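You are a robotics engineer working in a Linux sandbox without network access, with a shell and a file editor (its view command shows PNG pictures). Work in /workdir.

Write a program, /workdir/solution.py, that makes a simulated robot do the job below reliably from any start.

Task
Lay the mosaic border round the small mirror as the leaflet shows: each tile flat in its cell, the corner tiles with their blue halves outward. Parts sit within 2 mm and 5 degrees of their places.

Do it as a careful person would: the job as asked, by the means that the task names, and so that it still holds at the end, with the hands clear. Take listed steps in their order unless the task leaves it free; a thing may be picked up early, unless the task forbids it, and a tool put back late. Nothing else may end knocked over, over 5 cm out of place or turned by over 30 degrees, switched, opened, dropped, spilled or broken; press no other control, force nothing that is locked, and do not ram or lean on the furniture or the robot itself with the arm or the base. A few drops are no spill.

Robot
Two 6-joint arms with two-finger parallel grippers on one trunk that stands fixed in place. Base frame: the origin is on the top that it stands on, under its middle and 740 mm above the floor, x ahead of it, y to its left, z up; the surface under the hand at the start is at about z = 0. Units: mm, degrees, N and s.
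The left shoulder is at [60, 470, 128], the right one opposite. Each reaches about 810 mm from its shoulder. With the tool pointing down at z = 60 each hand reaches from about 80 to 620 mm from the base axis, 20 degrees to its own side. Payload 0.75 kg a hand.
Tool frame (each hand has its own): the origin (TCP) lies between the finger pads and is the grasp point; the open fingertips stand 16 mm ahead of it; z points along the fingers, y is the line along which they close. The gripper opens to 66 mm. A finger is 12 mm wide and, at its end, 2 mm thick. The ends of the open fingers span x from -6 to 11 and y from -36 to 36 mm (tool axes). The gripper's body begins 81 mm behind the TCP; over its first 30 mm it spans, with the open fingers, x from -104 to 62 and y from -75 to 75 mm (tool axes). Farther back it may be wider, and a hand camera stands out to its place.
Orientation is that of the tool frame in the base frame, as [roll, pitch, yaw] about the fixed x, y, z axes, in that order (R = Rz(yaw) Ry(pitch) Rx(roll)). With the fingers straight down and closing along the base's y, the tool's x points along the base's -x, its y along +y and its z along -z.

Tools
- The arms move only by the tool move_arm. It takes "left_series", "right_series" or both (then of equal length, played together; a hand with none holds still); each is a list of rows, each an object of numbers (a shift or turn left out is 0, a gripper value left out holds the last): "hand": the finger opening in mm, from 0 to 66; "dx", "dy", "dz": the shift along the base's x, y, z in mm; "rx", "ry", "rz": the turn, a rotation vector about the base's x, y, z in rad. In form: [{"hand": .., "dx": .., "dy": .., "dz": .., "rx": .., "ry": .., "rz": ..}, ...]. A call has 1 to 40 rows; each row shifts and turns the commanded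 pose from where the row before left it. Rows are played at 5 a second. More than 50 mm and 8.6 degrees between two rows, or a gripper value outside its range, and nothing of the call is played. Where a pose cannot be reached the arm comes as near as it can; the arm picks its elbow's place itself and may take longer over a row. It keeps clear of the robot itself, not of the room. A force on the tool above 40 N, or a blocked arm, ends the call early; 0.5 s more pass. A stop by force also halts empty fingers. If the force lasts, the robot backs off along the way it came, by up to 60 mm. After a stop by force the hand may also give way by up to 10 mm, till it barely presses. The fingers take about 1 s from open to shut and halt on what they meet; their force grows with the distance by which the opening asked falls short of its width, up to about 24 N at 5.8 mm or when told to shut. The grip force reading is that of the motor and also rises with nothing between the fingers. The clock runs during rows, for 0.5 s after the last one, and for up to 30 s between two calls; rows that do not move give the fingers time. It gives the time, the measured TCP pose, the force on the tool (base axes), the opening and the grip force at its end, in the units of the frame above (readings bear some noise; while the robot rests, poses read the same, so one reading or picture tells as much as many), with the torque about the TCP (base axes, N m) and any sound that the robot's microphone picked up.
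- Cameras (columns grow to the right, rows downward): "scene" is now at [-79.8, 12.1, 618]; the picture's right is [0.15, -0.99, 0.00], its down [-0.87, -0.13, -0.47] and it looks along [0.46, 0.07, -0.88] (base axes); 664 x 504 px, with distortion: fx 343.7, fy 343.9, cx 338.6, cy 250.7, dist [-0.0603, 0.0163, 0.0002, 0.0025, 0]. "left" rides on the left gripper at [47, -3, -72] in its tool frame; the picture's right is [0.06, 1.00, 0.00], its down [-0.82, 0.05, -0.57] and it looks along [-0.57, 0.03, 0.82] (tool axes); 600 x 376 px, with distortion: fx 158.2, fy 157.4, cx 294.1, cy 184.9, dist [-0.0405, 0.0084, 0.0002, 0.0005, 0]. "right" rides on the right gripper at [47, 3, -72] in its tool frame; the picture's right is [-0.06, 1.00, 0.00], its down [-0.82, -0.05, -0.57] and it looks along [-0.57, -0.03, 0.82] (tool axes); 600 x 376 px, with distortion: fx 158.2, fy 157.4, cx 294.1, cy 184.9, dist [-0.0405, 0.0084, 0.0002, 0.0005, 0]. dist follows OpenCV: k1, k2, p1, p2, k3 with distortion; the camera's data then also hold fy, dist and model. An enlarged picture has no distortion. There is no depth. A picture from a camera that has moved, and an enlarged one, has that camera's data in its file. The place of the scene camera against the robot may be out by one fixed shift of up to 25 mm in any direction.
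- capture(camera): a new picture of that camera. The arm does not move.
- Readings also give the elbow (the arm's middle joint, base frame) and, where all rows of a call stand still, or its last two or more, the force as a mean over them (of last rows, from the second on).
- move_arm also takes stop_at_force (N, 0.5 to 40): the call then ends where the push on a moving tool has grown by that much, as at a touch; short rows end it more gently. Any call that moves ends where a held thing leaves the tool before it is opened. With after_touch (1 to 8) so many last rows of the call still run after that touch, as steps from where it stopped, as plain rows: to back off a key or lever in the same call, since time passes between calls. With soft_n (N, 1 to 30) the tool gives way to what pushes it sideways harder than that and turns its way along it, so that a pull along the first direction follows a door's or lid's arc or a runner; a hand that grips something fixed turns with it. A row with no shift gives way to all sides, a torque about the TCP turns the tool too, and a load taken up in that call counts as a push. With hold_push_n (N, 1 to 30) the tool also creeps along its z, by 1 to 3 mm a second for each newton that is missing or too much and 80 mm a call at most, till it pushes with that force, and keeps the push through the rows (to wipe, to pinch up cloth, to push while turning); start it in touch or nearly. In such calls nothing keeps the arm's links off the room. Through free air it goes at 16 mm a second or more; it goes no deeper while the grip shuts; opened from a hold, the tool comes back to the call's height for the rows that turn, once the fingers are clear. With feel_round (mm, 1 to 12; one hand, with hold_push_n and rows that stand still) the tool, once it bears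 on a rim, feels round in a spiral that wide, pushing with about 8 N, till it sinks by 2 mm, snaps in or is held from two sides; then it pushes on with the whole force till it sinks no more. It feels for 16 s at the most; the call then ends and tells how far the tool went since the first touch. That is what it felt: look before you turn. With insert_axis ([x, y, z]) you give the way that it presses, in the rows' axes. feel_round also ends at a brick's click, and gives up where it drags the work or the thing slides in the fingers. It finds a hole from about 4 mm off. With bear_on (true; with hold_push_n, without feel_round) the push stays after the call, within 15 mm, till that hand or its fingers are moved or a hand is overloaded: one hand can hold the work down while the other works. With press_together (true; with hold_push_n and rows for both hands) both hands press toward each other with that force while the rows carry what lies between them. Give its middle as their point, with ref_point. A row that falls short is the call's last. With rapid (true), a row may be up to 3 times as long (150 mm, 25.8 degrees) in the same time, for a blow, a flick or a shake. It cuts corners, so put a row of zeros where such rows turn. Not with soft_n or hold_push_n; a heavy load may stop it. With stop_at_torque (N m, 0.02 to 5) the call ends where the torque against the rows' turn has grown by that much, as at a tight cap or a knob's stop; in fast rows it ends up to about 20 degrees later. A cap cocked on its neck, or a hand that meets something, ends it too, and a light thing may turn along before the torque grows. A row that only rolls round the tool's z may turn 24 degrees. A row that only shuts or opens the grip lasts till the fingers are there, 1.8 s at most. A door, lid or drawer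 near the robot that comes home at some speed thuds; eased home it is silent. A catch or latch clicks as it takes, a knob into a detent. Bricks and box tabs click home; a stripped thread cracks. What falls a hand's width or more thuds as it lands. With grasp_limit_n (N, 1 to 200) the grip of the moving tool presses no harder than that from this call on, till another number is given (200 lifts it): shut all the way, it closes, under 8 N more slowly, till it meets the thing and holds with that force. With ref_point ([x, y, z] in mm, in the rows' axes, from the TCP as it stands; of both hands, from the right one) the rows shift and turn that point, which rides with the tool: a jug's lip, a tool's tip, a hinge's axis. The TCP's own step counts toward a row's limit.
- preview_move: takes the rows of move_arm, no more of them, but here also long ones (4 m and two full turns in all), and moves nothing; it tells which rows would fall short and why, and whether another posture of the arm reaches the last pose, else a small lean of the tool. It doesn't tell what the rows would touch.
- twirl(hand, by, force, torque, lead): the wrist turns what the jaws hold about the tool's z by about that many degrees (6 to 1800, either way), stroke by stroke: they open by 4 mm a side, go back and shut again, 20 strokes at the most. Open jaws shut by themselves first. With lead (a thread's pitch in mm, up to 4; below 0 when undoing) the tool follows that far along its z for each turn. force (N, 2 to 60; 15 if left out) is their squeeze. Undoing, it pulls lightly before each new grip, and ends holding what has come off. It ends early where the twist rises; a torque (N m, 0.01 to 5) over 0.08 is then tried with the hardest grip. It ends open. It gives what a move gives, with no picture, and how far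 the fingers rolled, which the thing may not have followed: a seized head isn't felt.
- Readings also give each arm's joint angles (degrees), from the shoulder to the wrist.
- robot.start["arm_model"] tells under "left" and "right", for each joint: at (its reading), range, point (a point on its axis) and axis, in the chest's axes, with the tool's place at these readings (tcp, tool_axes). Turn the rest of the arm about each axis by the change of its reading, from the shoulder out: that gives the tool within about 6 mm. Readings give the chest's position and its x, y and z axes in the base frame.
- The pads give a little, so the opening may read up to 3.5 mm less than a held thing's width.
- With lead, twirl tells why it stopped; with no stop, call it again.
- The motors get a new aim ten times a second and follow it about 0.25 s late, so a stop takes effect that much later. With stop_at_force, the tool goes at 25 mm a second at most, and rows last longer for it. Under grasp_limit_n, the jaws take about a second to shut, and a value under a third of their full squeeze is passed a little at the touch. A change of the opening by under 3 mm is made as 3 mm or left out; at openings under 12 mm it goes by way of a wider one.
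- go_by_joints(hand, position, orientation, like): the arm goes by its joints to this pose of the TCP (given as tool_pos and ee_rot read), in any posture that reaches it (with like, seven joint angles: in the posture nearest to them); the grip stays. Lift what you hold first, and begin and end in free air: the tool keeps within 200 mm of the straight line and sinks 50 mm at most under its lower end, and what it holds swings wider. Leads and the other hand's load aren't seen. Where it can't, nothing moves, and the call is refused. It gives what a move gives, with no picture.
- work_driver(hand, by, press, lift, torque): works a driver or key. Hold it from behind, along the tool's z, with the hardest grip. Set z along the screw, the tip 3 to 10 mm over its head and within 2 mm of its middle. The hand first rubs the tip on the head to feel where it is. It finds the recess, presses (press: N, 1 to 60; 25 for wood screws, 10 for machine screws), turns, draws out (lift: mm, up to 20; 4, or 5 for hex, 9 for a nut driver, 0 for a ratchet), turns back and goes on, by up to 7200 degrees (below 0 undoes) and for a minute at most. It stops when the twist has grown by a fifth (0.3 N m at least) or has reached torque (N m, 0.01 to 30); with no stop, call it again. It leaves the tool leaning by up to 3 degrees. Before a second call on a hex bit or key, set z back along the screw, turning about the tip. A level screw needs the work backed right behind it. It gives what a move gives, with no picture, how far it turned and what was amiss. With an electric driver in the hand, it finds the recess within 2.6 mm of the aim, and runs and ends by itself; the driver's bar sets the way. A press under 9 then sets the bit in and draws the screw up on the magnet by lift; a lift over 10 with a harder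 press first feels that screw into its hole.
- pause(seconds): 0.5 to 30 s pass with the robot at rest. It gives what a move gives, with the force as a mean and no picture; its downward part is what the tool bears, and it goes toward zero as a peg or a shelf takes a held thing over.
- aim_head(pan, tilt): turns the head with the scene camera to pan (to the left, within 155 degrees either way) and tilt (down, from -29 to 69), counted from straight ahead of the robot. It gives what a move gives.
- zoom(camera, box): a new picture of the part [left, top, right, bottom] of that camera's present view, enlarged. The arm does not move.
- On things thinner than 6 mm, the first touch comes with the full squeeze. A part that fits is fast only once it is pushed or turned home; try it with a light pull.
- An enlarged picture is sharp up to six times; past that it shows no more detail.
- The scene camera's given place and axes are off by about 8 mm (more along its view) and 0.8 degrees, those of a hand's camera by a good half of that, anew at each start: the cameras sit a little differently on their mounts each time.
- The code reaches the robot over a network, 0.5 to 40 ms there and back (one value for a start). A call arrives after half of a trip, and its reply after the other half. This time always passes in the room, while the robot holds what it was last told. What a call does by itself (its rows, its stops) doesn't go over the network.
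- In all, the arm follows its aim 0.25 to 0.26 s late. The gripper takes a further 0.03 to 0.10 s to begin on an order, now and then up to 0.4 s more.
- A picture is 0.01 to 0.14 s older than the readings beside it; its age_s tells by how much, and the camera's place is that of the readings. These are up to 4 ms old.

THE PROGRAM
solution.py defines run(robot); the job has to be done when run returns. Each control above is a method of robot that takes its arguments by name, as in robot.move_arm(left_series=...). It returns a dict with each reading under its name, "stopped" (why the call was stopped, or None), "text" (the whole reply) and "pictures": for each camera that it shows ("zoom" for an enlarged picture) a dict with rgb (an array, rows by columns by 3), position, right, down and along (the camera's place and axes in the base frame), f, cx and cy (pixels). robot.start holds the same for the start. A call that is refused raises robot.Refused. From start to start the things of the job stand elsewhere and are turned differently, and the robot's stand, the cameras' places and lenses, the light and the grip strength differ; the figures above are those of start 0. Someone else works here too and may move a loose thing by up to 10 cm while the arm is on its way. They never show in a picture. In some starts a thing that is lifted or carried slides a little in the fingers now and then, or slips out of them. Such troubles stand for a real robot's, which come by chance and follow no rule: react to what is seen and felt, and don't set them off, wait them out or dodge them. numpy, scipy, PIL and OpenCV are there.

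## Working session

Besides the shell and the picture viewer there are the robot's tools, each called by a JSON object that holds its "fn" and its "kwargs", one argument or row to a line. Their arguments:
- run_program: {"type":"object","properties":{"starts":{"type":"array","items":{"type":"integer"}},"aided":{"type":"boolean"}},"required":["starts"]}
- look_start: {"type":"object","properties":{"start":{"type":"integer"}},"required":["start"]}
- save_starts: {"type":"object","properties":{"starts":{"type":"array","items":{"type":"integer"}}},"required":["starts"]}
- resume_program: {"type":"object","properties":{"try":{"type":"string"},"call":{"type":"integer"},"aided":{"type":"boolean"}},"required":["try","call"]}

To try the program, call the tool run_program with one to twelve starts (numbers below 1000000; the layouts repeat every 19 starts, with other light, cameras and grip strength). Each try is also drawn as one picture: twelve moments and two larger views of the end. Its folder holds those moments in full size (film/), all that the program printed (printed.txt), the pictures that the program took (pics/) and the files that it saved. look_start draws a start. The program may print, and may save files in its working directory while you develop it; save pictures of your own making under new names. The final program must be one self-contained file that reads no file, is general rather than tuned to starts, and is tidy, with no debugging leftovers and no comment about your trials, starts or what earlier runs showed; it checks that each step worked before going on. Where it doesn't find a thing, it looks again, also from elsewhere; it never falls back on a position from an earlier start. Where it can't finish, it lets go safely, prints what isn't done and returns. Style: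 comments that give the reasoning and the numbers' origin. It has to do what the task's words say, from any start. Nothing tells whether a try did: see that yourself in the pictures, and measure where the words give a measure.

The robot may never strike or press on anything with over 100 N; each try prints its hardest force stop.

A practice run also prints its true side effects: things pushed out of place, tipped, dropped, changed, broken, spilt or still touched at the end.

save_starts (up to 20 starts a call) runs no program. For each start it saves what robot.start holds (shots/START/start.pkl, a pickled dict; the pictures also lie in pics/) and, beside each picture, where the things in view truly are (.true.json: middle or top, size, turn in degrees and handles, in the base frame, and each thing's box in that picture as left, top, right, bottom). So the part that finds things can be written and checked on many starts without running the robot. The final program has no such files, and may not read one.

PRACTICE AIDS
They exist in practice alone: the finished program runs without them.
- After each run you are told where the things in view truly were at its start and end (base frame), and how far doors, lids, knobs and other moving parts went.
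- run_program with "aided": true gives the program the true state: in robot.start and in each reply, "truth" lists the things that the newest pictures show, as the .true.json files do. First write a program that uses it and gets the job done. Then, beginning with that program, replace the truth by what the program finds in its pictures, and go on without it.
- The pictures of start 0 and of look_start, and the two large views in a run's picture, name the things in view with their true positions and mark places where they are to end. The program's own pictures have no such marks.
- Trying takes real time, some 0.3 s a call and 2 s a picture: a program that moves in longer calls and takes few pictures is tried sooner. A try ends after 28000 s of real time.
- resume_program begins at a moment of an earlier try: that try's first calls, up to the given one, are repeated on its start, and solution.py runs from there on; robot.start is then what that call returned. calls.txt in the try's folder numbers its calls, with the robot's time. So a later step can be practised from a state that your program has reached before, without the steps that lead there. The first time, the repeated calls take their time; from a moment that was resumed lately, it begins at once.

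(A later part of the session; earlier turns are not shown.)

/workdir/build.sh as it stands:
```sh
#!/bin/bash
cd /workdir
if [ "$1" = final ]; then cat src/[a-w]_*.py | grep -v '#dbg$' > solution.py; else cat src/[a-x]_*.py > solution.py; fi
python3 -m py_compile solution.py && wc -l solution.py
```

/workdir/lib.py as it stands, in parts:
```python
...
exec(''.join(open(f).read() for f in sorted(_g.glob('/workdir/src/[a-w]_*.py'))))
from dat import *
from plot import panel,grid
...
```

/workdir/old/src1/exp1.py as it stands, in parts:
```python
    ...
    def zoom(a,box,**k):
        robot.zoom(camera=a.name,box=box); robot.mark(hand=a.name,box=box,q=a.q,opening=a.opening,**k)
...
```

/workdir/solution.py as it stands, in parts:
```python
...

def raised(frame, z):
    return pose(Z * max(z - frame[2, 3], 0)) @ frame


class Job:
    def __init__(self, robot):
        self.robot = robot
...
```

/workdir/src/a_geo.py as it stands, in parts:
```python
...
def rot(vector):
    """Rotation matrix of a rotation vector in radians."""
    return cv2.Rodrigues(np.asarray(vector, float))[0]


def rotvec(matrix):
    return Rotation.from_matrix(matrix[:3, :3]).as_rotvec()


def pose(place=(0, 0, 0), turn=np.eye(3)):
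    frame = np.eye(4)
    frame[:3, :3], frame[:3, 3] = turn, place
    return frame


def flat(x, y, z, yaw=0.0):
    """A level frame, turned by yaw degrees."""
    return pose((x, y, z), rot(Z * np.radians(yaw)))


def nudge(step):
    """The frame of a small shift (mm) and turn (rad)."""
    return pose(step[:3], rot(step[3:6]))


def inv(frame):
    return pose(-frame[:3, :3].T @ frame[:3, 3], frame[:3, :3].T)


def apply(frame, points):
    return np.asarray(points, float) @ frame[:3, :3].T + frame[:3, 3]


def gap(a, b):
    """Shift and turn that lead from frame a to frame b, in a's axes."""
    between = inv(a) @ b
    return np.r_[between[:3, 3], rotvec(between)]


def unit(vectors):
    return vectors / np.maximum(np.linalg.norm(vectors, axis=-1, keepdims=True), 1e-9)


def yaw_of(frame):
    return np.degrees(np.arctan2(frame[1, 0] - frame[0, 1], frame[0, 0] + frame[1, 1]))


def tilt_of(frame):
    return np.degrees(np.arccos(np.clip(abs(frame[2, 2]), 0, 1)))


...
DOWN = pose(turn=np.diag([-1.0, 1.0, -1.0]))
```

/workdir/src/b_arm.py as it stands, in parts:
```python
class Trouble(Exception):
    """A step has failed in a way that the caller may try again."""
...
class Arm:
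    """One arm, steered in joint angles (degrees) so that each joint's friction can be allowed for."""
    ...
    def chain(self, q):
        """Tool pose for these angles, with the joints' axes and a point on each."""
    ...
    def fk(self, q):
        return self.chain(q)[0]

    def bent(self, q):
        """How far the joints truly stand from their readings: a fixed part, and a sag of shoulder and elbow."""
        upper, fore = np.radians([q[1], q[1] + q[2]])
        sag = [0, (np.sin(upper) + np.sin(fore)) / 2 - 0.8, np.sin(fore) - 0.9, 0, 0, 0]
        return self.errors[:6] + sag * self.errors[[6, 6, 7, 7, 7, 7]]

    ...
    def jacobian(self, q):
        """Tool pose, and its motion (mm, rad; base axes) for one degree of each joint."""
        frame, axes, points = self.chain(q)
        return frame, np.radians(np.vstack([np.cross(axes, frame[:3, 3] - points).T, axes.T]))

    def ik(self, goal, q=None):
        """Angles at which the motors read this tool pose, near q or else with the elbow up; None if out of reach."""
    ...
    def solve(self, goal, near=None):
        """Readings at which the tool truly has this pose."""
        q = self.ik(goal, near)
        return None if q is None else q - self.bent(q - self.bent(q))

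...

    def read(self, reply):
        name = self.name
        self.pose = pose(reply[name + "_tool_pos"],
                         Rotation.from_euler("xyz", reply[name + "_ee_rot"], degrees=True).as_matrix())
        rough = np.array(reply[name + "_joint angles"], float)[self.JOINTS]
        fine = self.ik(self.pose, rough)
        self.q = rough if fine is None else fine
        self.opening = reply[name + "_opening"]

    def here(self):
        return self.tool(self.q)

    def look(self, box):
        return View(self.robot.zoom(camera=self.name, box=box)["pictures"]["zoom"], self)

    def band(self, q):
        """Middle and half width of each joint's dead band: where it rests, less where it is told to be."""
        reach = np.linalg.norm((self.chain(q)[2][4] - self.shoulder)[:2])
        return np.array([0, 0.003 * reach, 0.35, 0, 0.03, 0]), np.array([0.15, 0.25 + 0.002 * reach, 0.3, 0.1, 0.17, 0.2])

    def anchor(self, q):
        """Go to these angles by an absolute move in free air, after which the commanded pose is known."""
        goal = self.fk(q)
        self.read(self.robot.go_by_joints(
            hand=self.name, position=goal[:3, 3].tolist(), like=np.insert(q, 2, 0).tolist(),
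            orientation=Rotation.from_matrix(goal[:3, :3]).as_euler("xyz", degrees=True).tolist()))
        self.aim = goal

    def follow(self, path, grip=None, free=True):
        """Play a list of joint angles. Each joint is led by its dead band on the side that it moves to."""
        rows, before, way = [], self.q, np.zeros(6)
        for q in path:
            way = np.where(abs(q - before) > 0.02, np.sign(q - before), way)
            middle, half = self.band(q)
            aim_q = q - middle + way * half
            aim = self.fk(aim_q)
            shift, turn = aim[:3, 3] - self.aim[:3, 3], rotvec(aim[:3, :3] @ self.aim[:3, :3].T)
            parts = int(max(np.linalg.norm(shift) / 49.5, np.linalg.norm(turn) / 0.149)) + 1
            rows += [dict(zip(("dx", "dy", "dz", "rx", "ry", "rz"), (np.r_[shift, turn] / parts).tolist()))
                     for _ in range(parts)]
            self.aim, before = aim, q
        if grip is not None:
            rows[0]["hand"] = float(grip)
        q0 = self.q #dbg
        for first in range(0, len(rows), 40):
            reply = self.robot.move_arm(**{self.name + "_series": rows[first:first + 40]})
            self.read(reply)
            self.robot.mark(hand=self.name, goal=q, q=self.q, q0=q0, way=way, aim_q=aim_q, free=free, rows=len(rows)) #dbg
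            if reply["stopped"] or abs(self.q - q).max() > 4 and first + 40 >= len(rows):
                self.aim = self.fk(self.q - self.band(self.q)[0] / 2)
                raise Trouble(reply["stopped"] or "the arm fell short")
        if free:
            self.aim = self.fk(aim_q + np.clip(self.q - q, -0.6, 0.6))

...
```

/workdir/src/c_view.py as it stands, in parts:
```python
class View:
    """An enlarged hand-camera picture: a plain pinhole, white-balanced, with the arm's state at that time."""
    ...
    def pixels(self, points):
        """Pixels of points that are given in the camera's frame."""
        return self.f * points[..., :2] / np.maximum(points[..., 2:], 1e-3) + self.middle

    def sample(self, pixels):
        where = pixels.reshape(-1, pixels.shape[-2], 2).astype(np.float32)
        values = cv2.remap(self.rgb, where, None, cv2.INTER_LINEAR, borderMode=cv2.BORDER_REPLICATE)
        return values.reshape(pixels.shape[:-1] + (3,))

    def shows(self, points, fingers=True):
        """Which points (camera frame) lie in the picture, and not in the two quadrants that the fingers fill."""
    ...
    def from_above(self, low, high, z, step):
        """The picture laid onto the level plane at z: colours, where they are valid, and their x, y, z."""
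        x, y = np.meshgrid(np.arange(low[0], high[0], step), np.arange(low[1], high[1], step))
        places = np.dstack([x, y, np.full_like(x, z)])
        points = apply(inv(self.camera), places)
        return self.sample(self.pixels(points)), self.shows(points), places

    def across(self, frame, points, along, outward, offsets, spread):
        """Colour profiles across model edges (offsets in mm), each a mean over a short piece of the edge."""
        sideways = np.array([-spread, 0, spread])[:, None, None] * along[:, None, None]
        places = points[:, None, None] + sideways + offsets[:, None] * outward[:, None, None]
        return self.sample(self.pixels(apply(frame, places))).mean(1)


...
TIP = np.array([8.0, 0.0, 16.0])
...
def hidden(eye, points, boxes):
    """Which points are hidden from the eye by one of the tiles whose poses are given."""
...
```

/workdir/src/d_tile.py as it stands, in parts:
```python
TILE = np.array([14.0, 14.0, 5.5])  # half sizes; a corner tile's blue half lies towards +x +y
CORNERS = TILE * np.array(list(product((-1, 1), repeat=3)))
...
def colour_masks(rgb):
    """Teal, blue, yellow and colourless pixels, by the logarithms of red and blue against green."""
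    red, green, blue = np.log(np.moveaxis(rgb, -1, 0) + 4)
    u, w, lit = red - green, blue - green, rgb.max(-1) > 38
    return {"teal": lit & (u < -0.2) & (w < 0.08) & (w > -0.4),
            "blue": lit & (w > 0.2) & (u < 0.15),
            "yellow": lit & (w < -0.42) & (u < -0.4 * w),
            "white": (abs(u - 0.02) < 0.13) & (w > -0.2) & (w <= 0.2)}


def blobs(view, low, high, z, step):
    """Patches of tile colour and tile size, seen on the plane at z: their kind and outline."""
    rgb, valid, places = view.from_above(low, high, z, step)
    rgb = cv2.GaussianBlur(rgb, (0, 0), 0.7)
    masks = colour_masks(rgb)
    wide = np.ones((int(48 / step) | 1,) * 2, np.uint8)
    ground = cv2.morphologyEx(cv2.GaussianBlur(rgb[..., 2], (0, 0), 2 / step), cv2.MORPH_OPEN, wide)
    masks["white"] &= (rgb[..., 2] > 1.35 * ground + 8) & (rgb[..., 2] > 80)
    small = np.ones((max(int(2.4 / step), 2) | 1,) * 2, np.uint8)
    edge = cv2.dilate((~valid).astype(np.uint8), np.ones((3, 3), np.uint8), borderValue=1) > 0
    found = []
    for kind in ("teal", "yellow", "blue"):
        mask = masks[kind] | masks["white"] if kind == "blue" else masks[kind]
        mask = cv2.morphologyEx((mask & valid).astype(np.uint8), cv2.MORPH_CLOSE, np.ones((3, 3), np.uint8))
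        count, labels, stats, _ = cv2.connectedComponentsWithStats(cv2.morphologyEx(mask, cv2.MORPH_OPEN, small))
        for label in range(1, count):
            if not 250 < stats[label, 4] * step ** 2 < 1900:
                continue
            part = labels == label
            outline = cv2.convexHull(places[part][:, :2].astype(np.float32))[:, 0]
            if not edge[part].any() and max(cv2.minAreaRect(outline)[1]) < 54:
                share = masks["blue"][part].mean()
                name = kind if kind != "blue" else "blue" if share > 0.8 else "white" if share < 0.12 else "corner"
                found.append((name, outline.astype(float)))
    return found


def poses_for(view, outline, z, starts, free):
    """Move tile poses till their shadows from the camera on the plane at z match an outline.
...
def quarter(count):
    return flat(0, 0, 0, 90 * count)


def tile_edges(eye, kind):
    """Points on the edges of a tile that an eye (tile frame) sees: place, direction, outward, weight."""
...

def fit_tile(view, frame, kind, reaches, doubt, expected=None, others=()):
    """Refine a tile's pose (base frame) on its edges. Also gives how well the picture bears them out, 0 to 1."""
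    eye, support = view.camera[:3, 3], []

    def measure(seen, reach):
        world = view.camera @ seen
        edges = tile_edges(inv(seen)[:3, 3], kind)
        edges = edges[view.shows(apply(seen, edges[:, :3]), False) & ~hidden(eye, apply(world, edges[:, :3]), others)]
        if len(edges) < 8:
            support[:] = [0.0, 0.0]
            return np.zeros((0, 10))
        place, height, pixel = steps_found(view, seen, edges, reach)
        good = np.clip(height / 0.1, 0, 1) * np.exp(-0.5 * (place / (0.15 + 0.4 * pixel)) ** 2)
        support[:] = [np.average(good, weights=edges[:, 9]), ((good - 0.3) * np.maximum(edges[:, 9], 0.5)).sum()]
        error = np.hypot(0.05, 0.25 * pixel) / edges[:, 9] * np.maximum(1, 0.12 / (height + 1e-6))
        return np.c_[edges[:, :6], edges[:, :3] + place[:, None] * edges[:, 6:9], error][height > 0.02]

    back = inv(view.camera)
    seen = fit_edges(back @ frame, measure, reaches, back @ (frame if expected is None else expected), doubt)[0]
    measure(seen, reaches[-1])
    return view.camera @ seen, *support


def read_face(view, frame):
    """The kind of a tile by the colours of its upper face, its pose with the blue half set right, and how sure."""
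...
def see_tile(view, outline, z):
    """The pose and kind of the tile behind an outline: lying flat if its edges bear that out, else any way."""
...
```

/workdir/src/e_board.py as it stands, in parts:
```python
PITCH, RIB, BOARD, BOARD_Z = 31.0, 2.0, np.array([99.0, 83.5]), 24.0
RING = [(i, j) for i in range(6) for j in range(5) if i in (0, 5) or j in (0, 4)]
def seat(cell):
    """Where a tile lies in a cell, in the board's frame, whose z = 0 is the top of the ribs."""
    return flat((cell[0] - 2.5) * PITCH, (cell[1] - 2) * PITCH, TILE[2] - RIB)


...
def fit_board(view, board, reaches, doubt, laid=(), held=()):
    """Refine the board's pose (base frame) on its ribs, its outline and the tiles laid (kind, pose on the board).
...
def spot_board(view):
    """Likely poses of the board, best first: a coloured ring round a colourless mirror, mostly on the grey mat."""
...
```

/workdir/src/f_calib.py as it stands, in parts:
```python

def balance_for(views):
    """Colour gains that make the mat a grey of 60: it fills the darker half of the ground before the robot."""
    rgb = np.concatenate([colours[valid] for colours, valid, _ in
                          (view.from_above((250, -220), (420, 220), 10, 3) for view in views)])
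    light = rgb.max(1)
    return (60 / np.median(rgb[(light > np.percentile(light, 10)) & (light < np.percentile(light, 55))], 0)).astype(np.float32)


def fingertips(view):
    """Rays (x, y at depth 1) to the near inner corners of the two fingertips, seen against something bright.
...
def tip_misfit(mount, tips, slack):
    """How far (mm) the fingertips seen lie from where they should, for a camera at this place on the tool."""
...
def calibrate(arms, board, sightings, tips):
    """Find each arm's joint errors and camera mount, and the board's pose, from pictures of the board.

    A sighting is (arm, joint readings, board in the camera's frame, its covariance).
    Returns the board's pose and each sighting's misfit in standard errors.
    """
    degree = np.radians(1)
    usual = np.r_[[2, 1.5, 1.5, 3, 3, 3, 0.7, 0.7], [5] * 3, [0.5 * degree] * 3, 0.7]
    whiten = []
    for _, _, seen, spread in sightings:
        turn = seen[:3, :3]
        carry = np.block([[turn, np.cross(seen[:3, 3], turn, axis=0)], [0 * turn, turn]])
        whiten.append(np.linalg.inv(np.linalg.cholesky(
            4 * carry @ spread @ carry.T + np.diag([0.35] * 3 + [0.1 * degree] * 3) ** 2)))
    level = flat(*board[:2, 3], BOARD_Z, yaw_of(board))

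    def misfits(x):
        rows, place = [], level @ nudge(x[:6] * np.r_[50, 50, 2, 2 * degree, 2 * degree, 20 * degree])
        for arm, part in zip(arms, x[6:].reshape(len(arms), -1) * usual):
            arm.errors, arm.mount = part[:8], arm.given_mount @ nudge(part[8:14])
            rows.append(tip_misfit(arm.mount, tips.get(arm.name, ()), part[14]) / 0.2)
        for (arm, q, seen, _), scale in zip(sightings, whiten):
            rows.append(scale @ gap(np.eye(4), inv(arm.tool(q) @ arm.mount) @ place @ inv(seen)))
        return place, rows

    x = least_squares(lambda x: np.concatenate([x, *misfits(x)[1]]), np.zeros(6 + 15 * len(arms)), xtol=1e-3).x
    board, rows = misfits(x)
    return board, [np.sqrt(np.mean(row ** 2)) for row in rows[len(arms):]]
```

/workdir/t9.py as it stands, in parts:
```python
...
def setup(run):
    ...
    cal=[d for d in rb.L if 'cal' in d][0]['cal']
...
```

```bash
cd /workdir && cp -r src old/src_009 && python3 - <<'EOF'
s=open('src/b_arm.py').read()
a=s.index('    def read(self, reply):')
s=s[:a]+'''    def read(self, reply):
        name = self.name
        self.pose = pose(reply[name + "_tool_pos"],
                         Rotation.from_euler("xyz", reply[name + "_ee_rot"], degrees=True).as_matrix())
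        # The joints are read to 0.1 degree, which is 0.8 mm at the tool; the pose tells them more finely.
        rough = np.array(reply[name + "_joint angles"], float)[self.JOINTS]
        fine = self.ik(self.pose, rough)
        self.q = rough if fine is None else fine
        self.opening, self.push = reply[name + "_opening"], reply[name + "_ft_force"][2]

    def here(self):
        return self.tool(self.q)

    def look(self, box):
        return View(self.robot.zoom(camera=self.name, box=box)["pictures"]["zoom"], self)

    def band(self, q):
        """Middle and half width of each joint's dead band (its reading less its aim), from sweeps of single joints.

        The shoulder's grows with the reach, as its load does.
        """
        reach = np.linalg.norm((self.chain(q)[2][4] - self.shoulder)[:2])
        return (np.array([0, 0.003 * reach, 0.35, 0, 0.03, 0]),
                np.array([0.15, 0.25 + 0.002 * reach, 0.3, 0.05, 0.08, 0.1]))

    def anchor(self, q):
        """Go to these angles by an absolute move in free air, after which the commanded pose is known."""
        goal = self.fk(q)
        self.read(self.robot.go_by_joints(
            hand=self.name, position=goal[:3, 3].tolist(), like=np.insert(q, 2, 0).tolist(),
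            orientation=Rotation.from_matrix(goal[:3, :3]).as_euler("xyz", degrees=True).tolist()))
        self.aim = goal

    def follow(self, path, grip=None, touch=False):
        """Play a list of joint angles, leading each joint by its dead band on the side that it moves to.

        With touch the move may end on something, and the lead is then taken off so that it doesn't press.
        """
        aims, before, way = [], self.q, np.zeros(6)
        for q in path:
            way = np.where(abs(q - before) > 0.02, np.sign(q - before), way)
            middle, half = self.band(q)
            aims.append(q - middle + way * half)
            before = q
        if len(path) == 1:
            # A very short step sticks and then jumps; a shake of the shoulder's aim within its band loosens it.
            aims.insert(0, aims[0] - np.eye(6)[1] * 0.5 * (way[1] or 1))
        if touch:
            aims += [aims[-1], aims[-1], aims[-1] - np.eye(6)[1] * half[1]]
        rows = []
        for aim in map(self.fk, aims):
            shift, turn = aim[:3, 3] - self.aim[:3, 3], rotvec(aim[:3, :3] @ self.aim[:3, :3].T)
            parts = int(max(np.linalg.norm(shift) / 49.5, np.linalg.norm(turn) / 0.149)) + 1  # a row's limits
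            rows += [dict(zip(("dx", "dy", "dz", "rx", "ry", "rz"), (np.r_[shift, turn] / parts).tolist()))
                     for _ in range(parts)]
            self.aim = aim
        if grip is not None:
            rows[0]["hand"] = float(grip)
        q0 = self.q #dbg
        for first in range(0, len(rows), 40):
            reply = self.robot.move_arm(**{self.name + "_series": rows[first:first + 40]})
            self.read(reply)
            self.robot.mark(hand=self.name, goal=q, q=self.q, q0=q0, free=not touch, rows=len(rows)) #dbg
            if reply["stopped"]:
                break
        if reply["stopped"] or abs(self.q - q).max() > 4:
            # Either way the robot has made the measured pose the commanded one.
            self.aim = self.fk(self.q - self.band(self.q)[0] / 2)
            raise Trouble(reply["stopped"] or "the arm fell short")
        if not touch:
            # The commanded pose drifts. Most of a single miss is chance, so only a share is allowed for.
            self.aim = self.fk(aims[-1] + 0.4 * np.clip(self.q - q, -1, 1))
        # Friction alone reads as up to 6 N.
        if self.push > 15 and self.pose[2, 3] < 75 and self.pose[2, 3] < self.fk(q0)[2, 3] + 5:
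            raise Trouble("something is under the hand")

    def grip(self, opening):
        """Open or shut the fingers while the arm stands still."""
        self.read(self.robot.move_arm(**{self.name + "_series": [{"hand": float(opening)}]}))

    def line(self, start, goal):
        """Joint angles along a straight line of the tool, at most 40 mm and 8 degrees apart."""
        a, b, change = self.fk(start)[:3, 3], self.fk(goal)[:3, 3], goal - start
        swing = abs(change[5] - change[0]) + abs(change[3]) + abs(change[[1, 2, 4]].sum())
        count = int(max(np.linalg.norm(b - a) / 40, swing / 8)) + 1
        path = []
        for share in np.arange(1, count) / count:
            seed = start + share * change
            q = self.ik(pose(a + share * (b - a), self.fk(seed)[:3, :3]), seed)
            path.append(q if self.room(q) > -1 else seed)
        return path + [goal]

    def travel(self, frame, height=None, grip=None):
        """Take the tool to a pose: straight, or with the TCP at least at that height on the way across."""
        goal = self.solve(frame, self.q if height is None else None)
        if self.room(goal) < -3:
            raise Trouble("a place is out of reach")
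        path = [self.q]
        for end in (self.q, goal) if height else ():
            lifted = self.solve(raised(self.tool(end), height), end)
            path += self.line(path[-1], end if lifted is None else lifted)
        path += self.line(path[-1], goal)
        path = [q for before, q in zip(path, path[1:]) if abs(q - before).max() > 0.05] or [goal]
        last = ([self.q] + path)[-2]
        self.follow(path[:-1] + [goal + (last - goal) * 0.3, goal], grip)

    def settle(self, frame, within):
        """Go straight to a pose, and correct by the readings till the tool is within so many mm of it."""
        self.travel(frame)
        for _ in range(4):
            if np.linalg.norm(gap(self.here(), frame) * [1, 1, 1, 40, 40, 40]) < within:
                return
            self.follow([self.solve(frame, self.q)])

    def step(self, point, joints, axes, change):
        """Angles that shift a point of the tool or turn it along the given axes (0 to 5), by the given joints alone."""
        frame, jac = self.jacobian(self.q + self.bent(self.q))
        jac[:3] += np.cross(jac[3:], point - frame[:3, 3], axis=0)
        q = self.q.copy()
        q[joints] += np.linalg.solve(jac[np.ix_(axes, joints)], np.asarray(change)[axes])
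        return q

    def lowered(self, depth):
        """Angles that lower the tool by the shoulder alone: with the other joints at rest it strays least."""
        return self.step(self.here()[:3, 3], [1], [2], Z * -depth)
'''
open('src/b_arm.py','w').write(s)

s=open('src/a_geo.py').read()
s=s.replace('''def inv(frame):''','''def raised(frame, z):
    """The same frame, lifted to z if it is lower."""
    return pose(Z * max(z - frame[2, 3], 0)) @ frame


def inv(frame):''')
open('src/a_geo.py','w').write(s)

s=open('src/d_tile.py').read()
s=s.replace('''"white": (abs(u - 0.02) < 0.13) & (w > -0.2) & (w <= 0.2)}''','''"white": (abs(u - 0.02) < 0.14) & (w > -0.3) & (w <= 0.2)}''')
s=s.replace('''def fit_tile(view, frame, kind, reaches, doubt, expected=None, others=()):''','''def fit_tile(view, frame, kind, reaches, doubt, expected=None, others=(), sunk=False):''')
s=s.replace('''        edges = tile_edges(inv(seen)[:3, 3], kind)
''','''        edges = tile_edges(inv(seen)[:3, 3], kind)
        edges = edges[edges[:, 2] > (-3 if sunk else -np.inf)]
''')
s=s.replace('''def blobs(view, low, high, z, step):
    """Patches of tile colour and tile size, seen on the plane at z: their kind and outline."""''','''def blobs(view, low, high, z, step, known=(), margin=1.5):
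    """Outlines of the patches of tile colour and tile size, seen on the plane at z.

    The tiles known (kind, pose), grown by a margin, are left out wherever the picture has their colour.
    """''')
s=s.replace('''    small = np.ones(''','''    eye = view.camera[:3, 3]
    for kind, frame in known:
        rays = apply(frame, CORNERS + margin * np.sign(CORNERS) * (1, 1, 0)) - eye
        shadow = (eye[:2] + rays[:, :2] * (z - eye[2]) / rays[:, 2:] - low) / step
        covered = cv2.fillConvexPoly(np.zeros(valid.shape, np.uint8), cv2.convexHull(shadow.round().astype(np.int32)), 1)
        for colour in {"white", "blue" if kind == "corner" else kind}:
            masks[colour] &= covered == 0
    small = np.ones(''')
s=s.replace('''                share = masks["blue"][part].mean()
                name = kind if kind != "blue" else "blue" if share > 0.8 else "white" if share < 0.12 else "corner"
                found.append((name, outline.astype(float)))''','''                found.append(outline.astype(float))''')
open('src/d_tile.py','w').write(s)
EOF
cat > src/g_job.py <<'EOF'


# The leaflet's border seen from above (top row first), and the order of its steps.
PATTERN = ("ctbytc",
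           "w....y",
           "b....b",
           "y....w",
           "ctybtc")
ORDER = ("corner", "teal", "yellow", "blue", "white")
KIND = {cell: next(kind for kind in ORDER if kind[0] == PATTERN[4 - cell[1]][cell[0]]) for cell in RING}
OUTWARD = {(5, 4): 0, (0, 4): 1, (0, 0): 2, (5, 0): 3}  # quarter turns that put a corner tile's blue half outward

# Parts of the hand camera's view: the ground below the hand, the board, the space between the fingers,
# the fingertips, and what lies ahead of the fingertips.
WIDE, MIDDLE, NEAR = [130, 0, 470, 213], [150, 10, 450, 198], [190, 65, 410, 203]
TIPS, AHEAD = [205, 110, 385, 223], [175, 100, 425, 257]
CARRY = 78.0  # the TCP's height for crossing: a held tile then clears the laid ones by 25 mm
GAPE = 42.0   # the opening for taking a tile: 7 mm to spare on each side
PLAY = 0.75   # how far a tile can shift from the middle of its cell: (31 - 1.5 - 28) / 2


class Loose:
    """A tile that is not in its cell; votes is about the number of pictures that have shown it."""

    def __init__(self, kind, frame, votes):
        self.kind, self.frame, self.votes = kind, frame, votes


def hold(count, pitch):
    """The tool's pose in the frame of a tile that it holds, after so many quarter turns and leaning by pitch.

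    The tips' middle is 2 mm off the tool's axis. They reach 1 mm past the tile's middle, which leaves them
    1.5 mm over the mirror when the tile is in its cell.
    """
    return quarter(count) @ pose(turn=rot(Y * np.radians(pitch))) @ DOWN @ pose((-2, 0, 1 - TIP[2]))


def same_way(kind, frame, before):
    """A plain tile looks the same after a quarter turn: take the turn that is nearest to the pose before."""
    turns = [frame @ quarter(count) for count in range(1 if kind == "corner" else 4)]
    return max(turns, key=lambda turned: turned[:3, 0] @ before[:3, 0])


class Scene:
    """What is known of the board and the tiles, and the ways of looking that keep it true."""

    def __init__(self, robot):
        self.robot = robot
        self.arms = [Arm(robot, name) for name in ("left", "right")]
        self.working = None  # the arm that is over the table
        self.board = None    # the board's pose
        self.laid = {}       # for each filled cell, the tile's pose on the board
        self.loose = []
        self.ground, self.bare = None, {}

    def open_cells(self, kind):
        return [cell for cell in RING if KIND[cell] == kind and cell not in self.laid]

    def in_cells(self, board=np.eye(4)):
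        """Kinds and poses of the tiles laid: on the board, or in the base frame if the board's pose is given."""
        return [(KIND[cell], board @ frame) for cell, frame in self.laid.items()]

    def laid_poses(self):
        return [self.board @ frame for frame in self.laid.values()]

    def is_laid(self, frame):
        return any(np.linalg.norm(laid[:3, 3] - frame[:3, 3]) < 7 for laid in self.laid_poses())

    def over_rim(self, places):
        """How far outside the board's outline these places are; below zero, they are over the board."""
        return (abs(apply(inv(self.board), places)[..., :2]) - BOARD).max(-1)

    def parking(self, arm):
        return flat(400, arm.side * 400, 240) @ DOWN

    def use(self, arm):
        """Only one hand at a time is over the work; the other waits at its own side."""
        if self.working not in (None, arm):
            self.working.travel(self.parking(self.working), 130)
        self.working = arm

    def overlook(self, arm, shift=0.0):
        """Three pictures that together cover this arm's half of the table."""
        self.use(arm)
        views = []
        for x, y in ((410, 230), (300, 150), (200, 190)):
            arm.travel(flat(x, arm.side * (y + shift), 270) @ DOWN, 130, 66)
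            views.append(arm.look(WIDE))
            self.robot.mark(kind="survey", board=self.board, laid=dict(self.laid)) #dbg
        return views

    def view_board(self, arm, out, aside, z, roll):
        """A picture from over the board: so far out from the shoulder and aside, with the last joint near roll."""
        ahead = unit((self.board[:3, 3] - arm.shoulder) * (1, 1, 0))
        yaw = arm.side * (roll - np.degrees(np.arctan2(-arm.side * ahead[1], ahead[0])))
        for back in range(0, 300, 15):
            place = self.board[:3, 3] + (out - back) * ahead + aside * np.cross(Z, ahead)
            tool = flat(*place[:2], z, yaw) @ pose(X * 25) @ DOWN
            if arm.room(arm.solve(tool)) > 2:
                arm.travel(tool, CARRY)
                return arm.look(WIDE)
        raise Trouble("the board is out of reach")

    def search_board(self, view, guesses):
        """The best fit of the board from rough guesses, or None if less than 70 % of its edges are there."""
        # The pattern is the same after a half turn, but the cells already filled must keep their names.
        guesses = [guess @ quarter(2 * (guess[:3, 0] @ self.board[:3, 0] < 0)) for guess in guesses]
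        fits = [fit_board(view, guess, (10, 7, 4, 1.8, 1), (12, 12, 10, 4, 4, 5), self.in_cells()) for guess in guesses]
        fit = max(fits, key=lambda fit: fit[2] - 0.5 * fit[3])
        log("   board", fit[0][:3, 3], "%.1f %.1f" % (yaw_of(fit[0]), tilt_of(fit[0])), fit[2:]) #dbg
        return fit if fit[2] >= max(0.7 * fit[3], 40) else None

    def find_board(self, arm):
        """Find the board anew, wherever it may have been moved. Gives the picture that shows it."""
        self.use(arm)
        for site in ((0, 0, 150, 0), (-40, 40, 170, 80), (0, -40, 190, -70), (-60, 0, 220, 40)):
            view = self.view_board(arm, *site)
            self.robot.mark(kind="find", board=self.board, laid=dict(self.laid)) #dbg
            fit = self.search_board(view, [self.board]) or self.search_board(view, spot_board(view))
            if fit:
                self.board = fit[0]
                return view
        raise Trouble("the board can't be found")

    def see_fingers(self, arm):
        """The fingertips at two openings, which tell where the camera sits; the ground behind them must be bright."""
        for x, y in ((400, 400), (430, 340), (350, 440), (430, 250), (200, 300)):
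            arm.travel(flat(x, arm.side * y, 240) @ DOWN, 130)
            tips = []
            for opening in (60, 16):
                arm.grip(opening)
                tips.append((arm.opening, fingertips(arm.look(TIPS))))
                self.robot.mark(kind="finger") #dbg
            fit = least_squares(lambda v: np.r_[tip_misfit(arm.given_mount @ nudge(v), tips, v[6]) / 0.2,
                                                v / MOUNT_DOUBT], np.zeros(7))
            log(arm.name, "tips", fit.cost, (arm.given_mount @ nudge(fit.x))[:3, 3]) #dbg
            if fit.cost < 15:
                arm.mount = arm.given_mount @ nudge(fit.x)
                return tips
        raise Trouble("the fingertips can't be made out")

    def prepare(self):
        """Learn both arms' errors from pictures of the fingertips and of the board from many sides."""
        tips, sightings, self.board = {}, [], None
        for arm in self.arms:
            self.use(arm)
            tips[arm.name] = self.see_fingers(arm)
            views = self.overlook(arm)
            gains = balance_for(views)
            arm.balance = arm.balance * gains
            for view in views:
                view.rgb *= gains
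            if self.board is None:
                self.board = max((fit_board(view, guess, (12, 8, 4, 2), (15, 15, 15, 5, 5, 5))
                                  for view in views for guess in spot_board(view)), key=lambda fit: fit[2])[0]
            own = []
            for site in ((0, 0, 180, 60), (-60, 40, 120, 0), (0, -40, 90, -70), (-50, 0, 130, -145),
                         (-90, -30, 150, 130), (20, 40, 90, 70)):
                view = self.view_board(arm, *site)
                self.robot.mark(kind="calib") #dbg
                fit = (own and self.search_board(view, [self.board])) or self.search_board(view, spot_board(view))
                if fit:
                    own.append((arm, view.q, inv(view.camera) @ fit[0], fit[1]))
                    self.board, misfits = calibrate([arm], fit[0], own, tips)
                    if max(misfits) > 3:
                        own.pop(int(np.argmax(misfits)))
            if len(own) < 4:
                raise Trouble("the board wasn't seen well")
            sightings += own
        self.board, misfits = calibrate(self.arms, self.board, sightings, tips)
        log("calibrated", self.board[:3, 3], yaw_of(self.board), tilt_of(self.board), np.array(misfits)) #dbg
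        for arm in self.arms: log("   ", arm.errors, arm.mount[:3, 3]) #dbg
        self.robot.mark(cal={a.name: (a.errors, a.mount, a.balance) for a in self.arms}, sightings=[(s[0].name, *s[1:]) for s in sightings], tips=tips) #dbg
        if max(misfits) > 3:
            raise Trouble("the pictures of the board disagree")

    def glimpses(self, view):
        """The loose tiles in a picture from afar, each taken to lie flat: (weight, kind, pose)."""
        found, eye, level = [], view.camera[:3, 3], self.board[2, 3] - 7
        for outline in blobs(view, (30, -480), (560, 500), level, 1.2, self.in_cells(self.board), 4):
            middle = np.r_[(outline.max(0) + outline.min(0)) / 2, level]
            z = level + (12 if self.over_rim(middle) < 0 else -2)
            middle = eye + (middle - eye) * (z - eye[2]) / (level - eye[2])
            starts = [flat(*middle, yaw) for yaw in (0, 30, 60)]
            error, frame = poses_for(view, outline, level, starts, np.array([1, 1, 0, 0, 0, 1]))[0]
            kind, frame, sure = read_face(view, frame)
            if error < 4.5 and sure > 0.35 and not self.is_laid(frame):
                found.append((sure / max(1, error / 1.5), kind, frame))
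        return found

    def list_tiles(self, glimpses):
        """Join the glimpses of one place into one loose tile."""
        groups, self.loose = [], []
        for glimpse in sorted(glimpses, key=lambda glimpse: -glimpse[0]):
            near = [group for group in groups if np.linalg.norm((group[0][2] - glimpse[2])[:2, 3]) < 18]
            if near:
                near[0].append(glimpse)
            else:
                groups.append([glimpse])
        for group in groups:
            # Glare makes any tile look white, but not from every side.
            kind = max(ORDER, key=lambda k: sum(w for w, seen, _ in group if seen == k) * (0.4 if k == "white" else 1))
            frame = next(frame for _, seen, frame in group if seen == kind)
            self.loose.append(Loose(kind, frame, sum(weight for weight, _, _ in group)))

    def survey(self):
        """Find the board, list the loose tiles, and map where the mat or the table lies bare."""
        view = self.find_board(self.working)
        for cell in list(self.laid):
            if cell_state(view, self.board, cell, self.laid_poses()) == "empty":
                del self.laid[cell]
        glimpses, mat, wood = self.glimpses(view), 0, 0
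        for shift in (0, 60, -45):
            for arm in self.arms[::-1] if self.working is self.arms[1] else self.arms:
                for view in self.overlook(arm, shift):
                    glimpses += self.glimpses(view)
                    rgb, valid, self.ground = view.from_above((90, -330), (480, 330), self.board[2, 3] - 17, 3)
                    masks = colour_masks(rgb)
                    mat = mat + valid * np.where(masks["white"] & (rgb[..., 2] < 110), 1, -1)
                    wood = wood + valid * np.where((rgb[..., 0] > 1.3 * rgb[..., 2]) & ~masks["yellow"], 1, -1)
            self.list_tiles(glimpses)
            if all(sum(tile.kind == kind and tile.votes > 0.7 for tile in self.loose) >= len(self.open_cells(kind))
                   for kind in ORDER):
                break
        # Mat and table top lie 14 and 24 mm under the ribs' top. A tile needs a patch of 50 mm.
        self.bare = {depth: cv2.erode((votes > 0).astype(np.uint8), np.ones((17, 17), np.uint8)) > 0
                     for depth, votes in ((14, mat), (24, wood))}
        for t in sorted(self.loose, key=lambda t: t.kind): log("  loose", t.kind, t.frame[:2, 3].round(), "%.1f" % t.votes, self.robot.near(t.frame)) #dbg

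    def inspect(self, arm, tile):
        """Look at a tile from near by, and put right what is known of it."""
        view, place = arm.look(NEAR), tile.frame[:3, 3]
        self.robot.mark(kind="tile", frame=tile.frame, board=self.board, laid=dict(self.laid)) #dbg
        z = place[2] + 2
        outlines = blobs(view, place[:2] - 55, place[:2] + 55, z, 0.4, self.in_cells(self.board))
        for outline in sorted(outlines, key=lambda outline: np.linalg.norm(outline.mean(0) - place[:2]))[:2]:
            _, borne, sure, kind, frame = see_tile(view, outline, z)[0]
            log("   tile", kind, frame[:3, 3], "yaw %.1f tilt %.1f borne %.2f sure %.2f" % (yaw_of(frame), tilt_of(frame), borne, sure), self.robot.near(frame)) #dbg
            off = abs(frame[:3, 3] - place)
            if borne > 0.55 and sure > 0.55 and off.max() < 22 and not self.is_laid(frame):
                tile.kind, tile.frame = kind, same_way(kind, frame, tile.frame)
                return
        raise Trouble("the tile isn't where it was")

    def lie_of(self, view, cell):
        """The pose on the board of a cell's tile, and whether it is seated; None if the picture doesn't tell.

        A tile that is caught on a rib leans by 3 to 4 degrees, which shows in a slanting view.
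        """
        others = [self.board @ frame for other, frame in self.laid.items() if other != cell]
        home = self.board @ self.laid[cell]
        frame, borne, _ = fit_tile(view, home, KIND[cell], (2.5, 1.5, 0.8, 0.6), (1.5, 1.5, 1, 3, 3, 3), others=others, sunk=True)
        kind, turned, sure = read_face(view, frame)
        off = gap(home, turned if kind == "corner" else frame)
        log("   lie", cell, off[:3], np.degrees(off[3:]), "%.2f" % borne, kind, "%.2f" % sure, self.robot.near(frame)) #dbg
        if borne < 0.6:
            return frame, None
        return frame, bool(abs(off[:3]).max() < 1.8 and np.degrees(np.hypot(*off[3:5])) < 2.2 and abs(np.degrees(off[5])) < 4)

    def check_cell(self, arm, cell):
        """Look at a laid tile at a slant, through the open fingers, from up to three sides. Gives its pose too."""
        self.use(arm)
        home, sites = self.board @ seat(cell), []
        for yaw in range(0, 360, 45):
            tool = flat(*home[:3, 3], yaw_of(home) + yaw) @ pose((-60, 0, 42)) @ DOWN
            q = arm.solve(tool)
            if arm.room(q) > 1:
                # From over the board, the camera sees the most of it.
                sites.append((abs(q[5] - arm.q[5]) / 90 + np.linalg.norm((tool - self.board)[:2, 3]) / 50, tool))
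        frame, votes = home, 0
        for _, tool in sorted(sites, key=lambda site: site[0])[:3]:
            arm.travel(tool, tool[2, 3], 66)
            view = arm.look(AHEAD)
            self.robot.mark(kind="laid", board=self.board, laid=dict(self.laid), cell=cell) #dbg
            board, _, agree, tried = fit_board(view, self.board, (4, 2, 1, 0.8), (2, 2, 1.5, 0.4, 0.4, 1), self.in_cells())
            log("   board change", gap(self.board, board)[:3], np.degrees(gap(self.board, board)[3:]), agree, tried) #dbg
            if agree >= max(0.55 * tried, 12):
                self.board = board
            frame, seated = self.lie_of(view, cell)
            if seated:
                return frame, True
            votes += seated is False
            if votes == 2:
                break
        return frame, False


class Job(Scene):
    """The planning and handling."""

    def __init__(self, robot):
        super().__init__(robot)
        self.held = self.gripped = None  # the held tile's pose in the tool's frame: now, and as it first sat
        self.failed = []                 # arm and tool pose of each grasp that came to nothing

    def effort(self, arm, tool):
        """What it costs the arm to be at a pose and at carrying height above it: infinite if it can't."""
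        q = arm.solve(tool)
        room = arm.room(q)
        if room > 0:
            room = min(room, arm.room(arm.solve(raised(tool, CARRY), q)) + 1)
        return np.inf if room <= 0 else 3 / (room + 1) + (tilt_of(tool) / 20) ** 2

    def finger_room(self, tool, tile):
        """How far (mm) the open fingers stay from the other tiles and from the board."""
        tips = apply(tool, [(x, side * y, TIP[2]) for x in (-5, 2, 9) for side in (-1, 1) for y in (17, GAPE / 2 + 3)])
        boxes = [(other.frame, TILE) for other in self.loose if other is not tile and other.votes > 0.7]
        boxes += [(frame, TILE) for frame in self.laid_poses()] + [(self.board @ pose(Z * -8), np.r_[BOARD, 6])]
        return min((abs(apply(inv(frame), tips)) - half).max(1).min() for frame, half in boxes)

    def layings(self, arm, kind, grasp):
        """The ways to lay a tile that is held so, cheapest first: (cost, cell, quarter turns)."""
        ways = []
        for cell in self.open_cells(kind):
            for count in [OUTWARD[cell]] if kind == "corner" else range(4):
                tool = seat(cell) @ quarter(count) @ grasp
                # The fingers close across the border, so that neither comes down on a neighbour.
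                beside = [tuple(np.rint(cell + side * tool[:2, 1]).astype(int)) for side in (-1, 1)]
                if not any(other in (self.laid if kind == "corner" else RING) for other in beside):
                    # The camera sees most of the board when it is on the side of the board's middle.
                    blind = 0.3 * unit(tool[:2, 3]) @ tool[:2, 0]
                    ways.append((self.effort(arm, self.board @ tool) + blind, cell, count))
        return sorted(way for way in ways if way[0] < np.inf)

    def failures(self, tile):
        return [(arm, tool) for arm, tool in self.failed if np.linalg.norm((tool - tile.frame)[:2, 3]) < 22]

    def plan(self, tile):
        """The best way to take a tile: the arm, the grasp, and whether it can be laid from that grasp."""
        best, level, failures = (np.inf,), tilt_of(tile.frame) < 8, self.failures(tile)
        for pitch in sorted(range(-90, 91, 10), key=abs):
            for arm, count in product(self.arms, range(4)):
                grasp = hold(count, pitch)
                tool = tile.frame @ grasp
                cost = (pitch / 25) ** 2 + 0.2 * (arm is not self.working)
                cost += 2 * sum(arm is other and tool[:3, 0] @ before[:3, 0] > 0.8 for other, before in failures)
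                if cost >= best[0] or tilt_of(tool) > 36 or tool[2, 2] > 0:
                    continue
                cost += self.effort(arm, tool) + np.clip(3 - self.finger_room(tool, tile), 0, 8) * 3
                if cost < best[0]:
                    ways = self.layings(arm, tile.kind, grasp) if level and abs(pitch) <= 20 else []
                    direct = bool(ways) and ways[0][0] < 3
                    cost += ways[0][0] if direct else 3
                    if cost < best[0]:
                        best = cost, arm, grasp, direct
        if best[0] == np.inf:
            raise Trouble("a tile is out of reach")
        log("  plan", best[1].name, "%.1f" % best[0], best[3], "tool yaw %.0f tilt %.0f" % (yaw_of(tile.frame @ best[2] @ DOWN), tilt_of(tile.frame @ best[2]))) #dbg
        return best[1:]

    def resting_place(self, arm, tile, grasp):
        """A pose in which to set a tile down on bare ground, from where some arm can lay it."""
        helpers = [a for a in self.arms if any(self.layings(a, tile.kind, hold(count, 0)) for count in range(4))]
        others = np.array([other.frame[:2, 3] for other in self.loose if other is not tile] + [(0, 0)])
        spots = []
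        for depth, bare in self.bare.items():
            places = self.ground[::3, ::3][bare[::3, ::3]] * (1, 1, 0) + Z * (self.board[2, 3] - depth + TILE[2])
            reach = {a: np.linalg.norm((places - a.shoulder)[:, :2], axis=1) for a in self.arms}
            room = np.minimum(np.linalg.norm(places[:, None, :2] - others, axis=2).min(1) - 14, self.over_rim(places))
            farthest = np.maximum(reach[arm], np.min([reach[a] for a in helpers or self.arms], axis=0))
            # Between 300 and 520 mm from its shoulder, a hand can turn freely.
            cost = (np.linalg.norm(places - tile.frame[:3, 3], axis=1) / 200 + np.maximum(45 - room, 0) / 4
                    + np.maximum(farthest - 520, 0) / 15 + np.maximum(300 - reach[arm], 0) / 15)
            spots += list(zip(cost[room > 28], places[room > 28]))
        for _, place in sorted(spots, key=lambda spot: spot[0])[:20]:
            options = []
            for yaw in range(0, 360, 45):
                # The hand leans by 25 degrees at most; the tile then tips the rest of the way by itself.
                tool = flat(*place, yaw) @ grasp
                lean = unit(np.cross(tool[:3, 2], -Z)) * np.radians(max(tilt_of(tool) - 25, 0))
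                frame = pose(place, rot(lean) @ flat(0, 0, 0, yaw)[:3, :3])
                frame[2, 3] += place[2] - TILE[2] - apply(frame, CORNERS)[:, 2].min()
                cost = self.effort(arm, frame @ grasp)
                if cost < np.inf:
                    options.append((cost + abs(arm.solve(frame @ grasp)[5] - arm.q[5]) / 200, frame))
            if options:
                return min(options, key=lambda option: option[0])[1]
        raise Trouble("there is no room to set a tile down")

    def pick(self, tile):
        """Take a tile up. Returns whether it can be laid from this grasp."""
        kind = tile.kind
        self.failed.append((None, tile.frame))
        for _ in range(3):
            arm, grasp, direct = self.plan(tile)
            self.use(arm)
            self.failed[-1] = arm, tile.frame @ grasp
            arm.travel(raised(tile.frame @ grasp, max(CARRY, tile.frame[2, 3] + 55)), CARRY, GAPE)
            before = tile.frame
            self.inspect(arm, tile)
            if tile.kind != kind:
                raise Trouble("the tile is of another kind")
            # Plan again if it lies otherwise than it seemed from afar.
            if np.degrees(np.linalg.norm(gap(before, tile.frame)[3:])) < 12:
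                break
        arm.settle(pose(Z * 14) @ tile.frame @ grasp, 2)
        before = tile.frame
        self.inspect(arm, tile)
        if np.linalg.norm(gap(before, tile.frame) * [1, 1, 1, 30, 30, 30]) > 9:
            raise Trouble("the tile has moved")
        arm.settle(tile.frame @ grasp, 1.3)
        arm.grip(0)
        log("   gripped", arm.opening, "off", gap(tile.frame @ grasp, arm.here())[:3]) #dbg
        self.held = inv(arm.here()) @ tile.frame
        self.held[1, 3] = 0
        self.gripped = None
        arm.travel(raised(arm.here(), CARRY))
        self.see_held(arm.look(NEAR), kind)
        self.robot.mark(kind="held", held=self.held, tkind=tile.kind) #dbg
        self.failed.pop()
        return direct

    def holding(self):
        """The pads give a little: on a tile of 28 mm the opening reads about 27."""
        return self.held is not None and 23 < self.working.opening < 30

    def see_held(self, view, kind):
        """Measure how the tile sits in the fingers, where it may have slid."""
        if not self.holding():
            raise Trouble("the tile isn't in the fingers")
        tool, others = view.arm.tool(view.q), self.laid_poses()
        frame, borne = tool @ self.held, 0
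        if self.gripped is not None:
            frame, borne, _ = fit_tile(view, frame, kind, (0.8, 0.5), (0.5,) * 6, tool @ self.gripped, others)
        if borne < 0.65:
            frame, borne, _ = fit_tile(view, tool @ self.held, kind, (3, 2, 1, 0.6), (2, 2, 2, 3, 3, 3), others=others)
            place = frame[:3, 3]
            for outline in blobs(view, place[:2] - 45, place[:2] + 45, place[2], 0.4) if borne < 0.65 else ():
                _, fits, _, seen, other = see_tile(view, outline, place[2])[0]
                if fits > borne and seen == kind and np.linalg.norm(other[:3, 3] - place) < 15:
                    frame, borne = same_way(kind, other, tool @ self.held), fits
            self.gripped = inv(tool) @ frame
        change = gap(self.held, inv(tool) @ frame) #dbg
        log("   held", (inv(tool) @ frame)[:3, 3], "change", change[:3], np.degrees(change[3:]), "borne %.2f" % borne, "open", view.opening) #dbg
        if borne < 0.45:
            raise Trouble("the tile isn't seen in the fingers")
        self.held = inv(tool) @ frame

    def let_go(self, opening):
        arm = self.working
        arm.grip(opening)
        self.held = None
        arm.travel(pose(Z * 24) @ arm.here())

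    def set_down(self, tile):
        """Put the held tile flat on bare ground, to be taken anew."""
        arm = self.working
        frame = self.resting_place(arm, tile, inv(self.held))
        log("  set down at", frame[:3, 3], tilt_of(frame)) #dbg
        above = pose(Z * 10) @ frame @ inv(self.held)
        arm.travel(above, CARRY)
        arm.follow([arm.lowered(share * (arm.here()[2, 3] - above[2, 3] + 10)) for share in (0.5, 0.8, 1)], touch=True)
        tile.frame = flat(*(arm.here() @ self.held)[:2, 3], frame[2, 3], yaw_of(frame))
        self.let_go(GAPE)

    def see_both(self, kind, box, reaches, doubt):
        """One picture tells both where the board is and where the held tile is, whatever the arm's errors."""
        view = self.working.look(box)
        self.see_held(view, kind)
        board, spread, agree, tried = fit_board(view, self.board, reaches, doubt, self.in_cells(), [self.carried()])
        self.robot.mark(kind="both", held=self.held, tkind=kind, board=board, board0=self.board, laid=dict(self.laid)) #dbg
        log("   board change", gap(self.board, board)[:3], np.degrees(gap(self.board, board)[3:]), agree, tried) #dbg
        if agree < max(0.55 * tried, 12):
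            raise Trouble("the board isn't where it was")
        self.board = board
        return view

    def carried(self):
        return self.working.here() @ self.held

    def align(self, home):
        """Bring the hovering tile to where the shoulder alone will lower it into its cell. False if it is there.

        Each small step of the wrist scatters by about 0.4 mm, so steps are made till one lands well.
        """
        arm, goal = self.working, self.board @ pose(Z * RIB) @ home
        for steps in range(10):
            tile = self.carried()
            height = tile[2, 3] - goal[2, 3]
            landing = arm.tool(arm.lowered(height + 0.5)) @ self.held
            off = np.r_[goal[:3, 3] - landing[:3, 3], rotvec(goal[:3, :3] @ landing[:3, :3].T)]
            if np.linalg.norm(off[:2]) < 0.35 - 0.07 * bool(steps) and abs(off[5]) < np.radians(0.6) and height < 6:
                break
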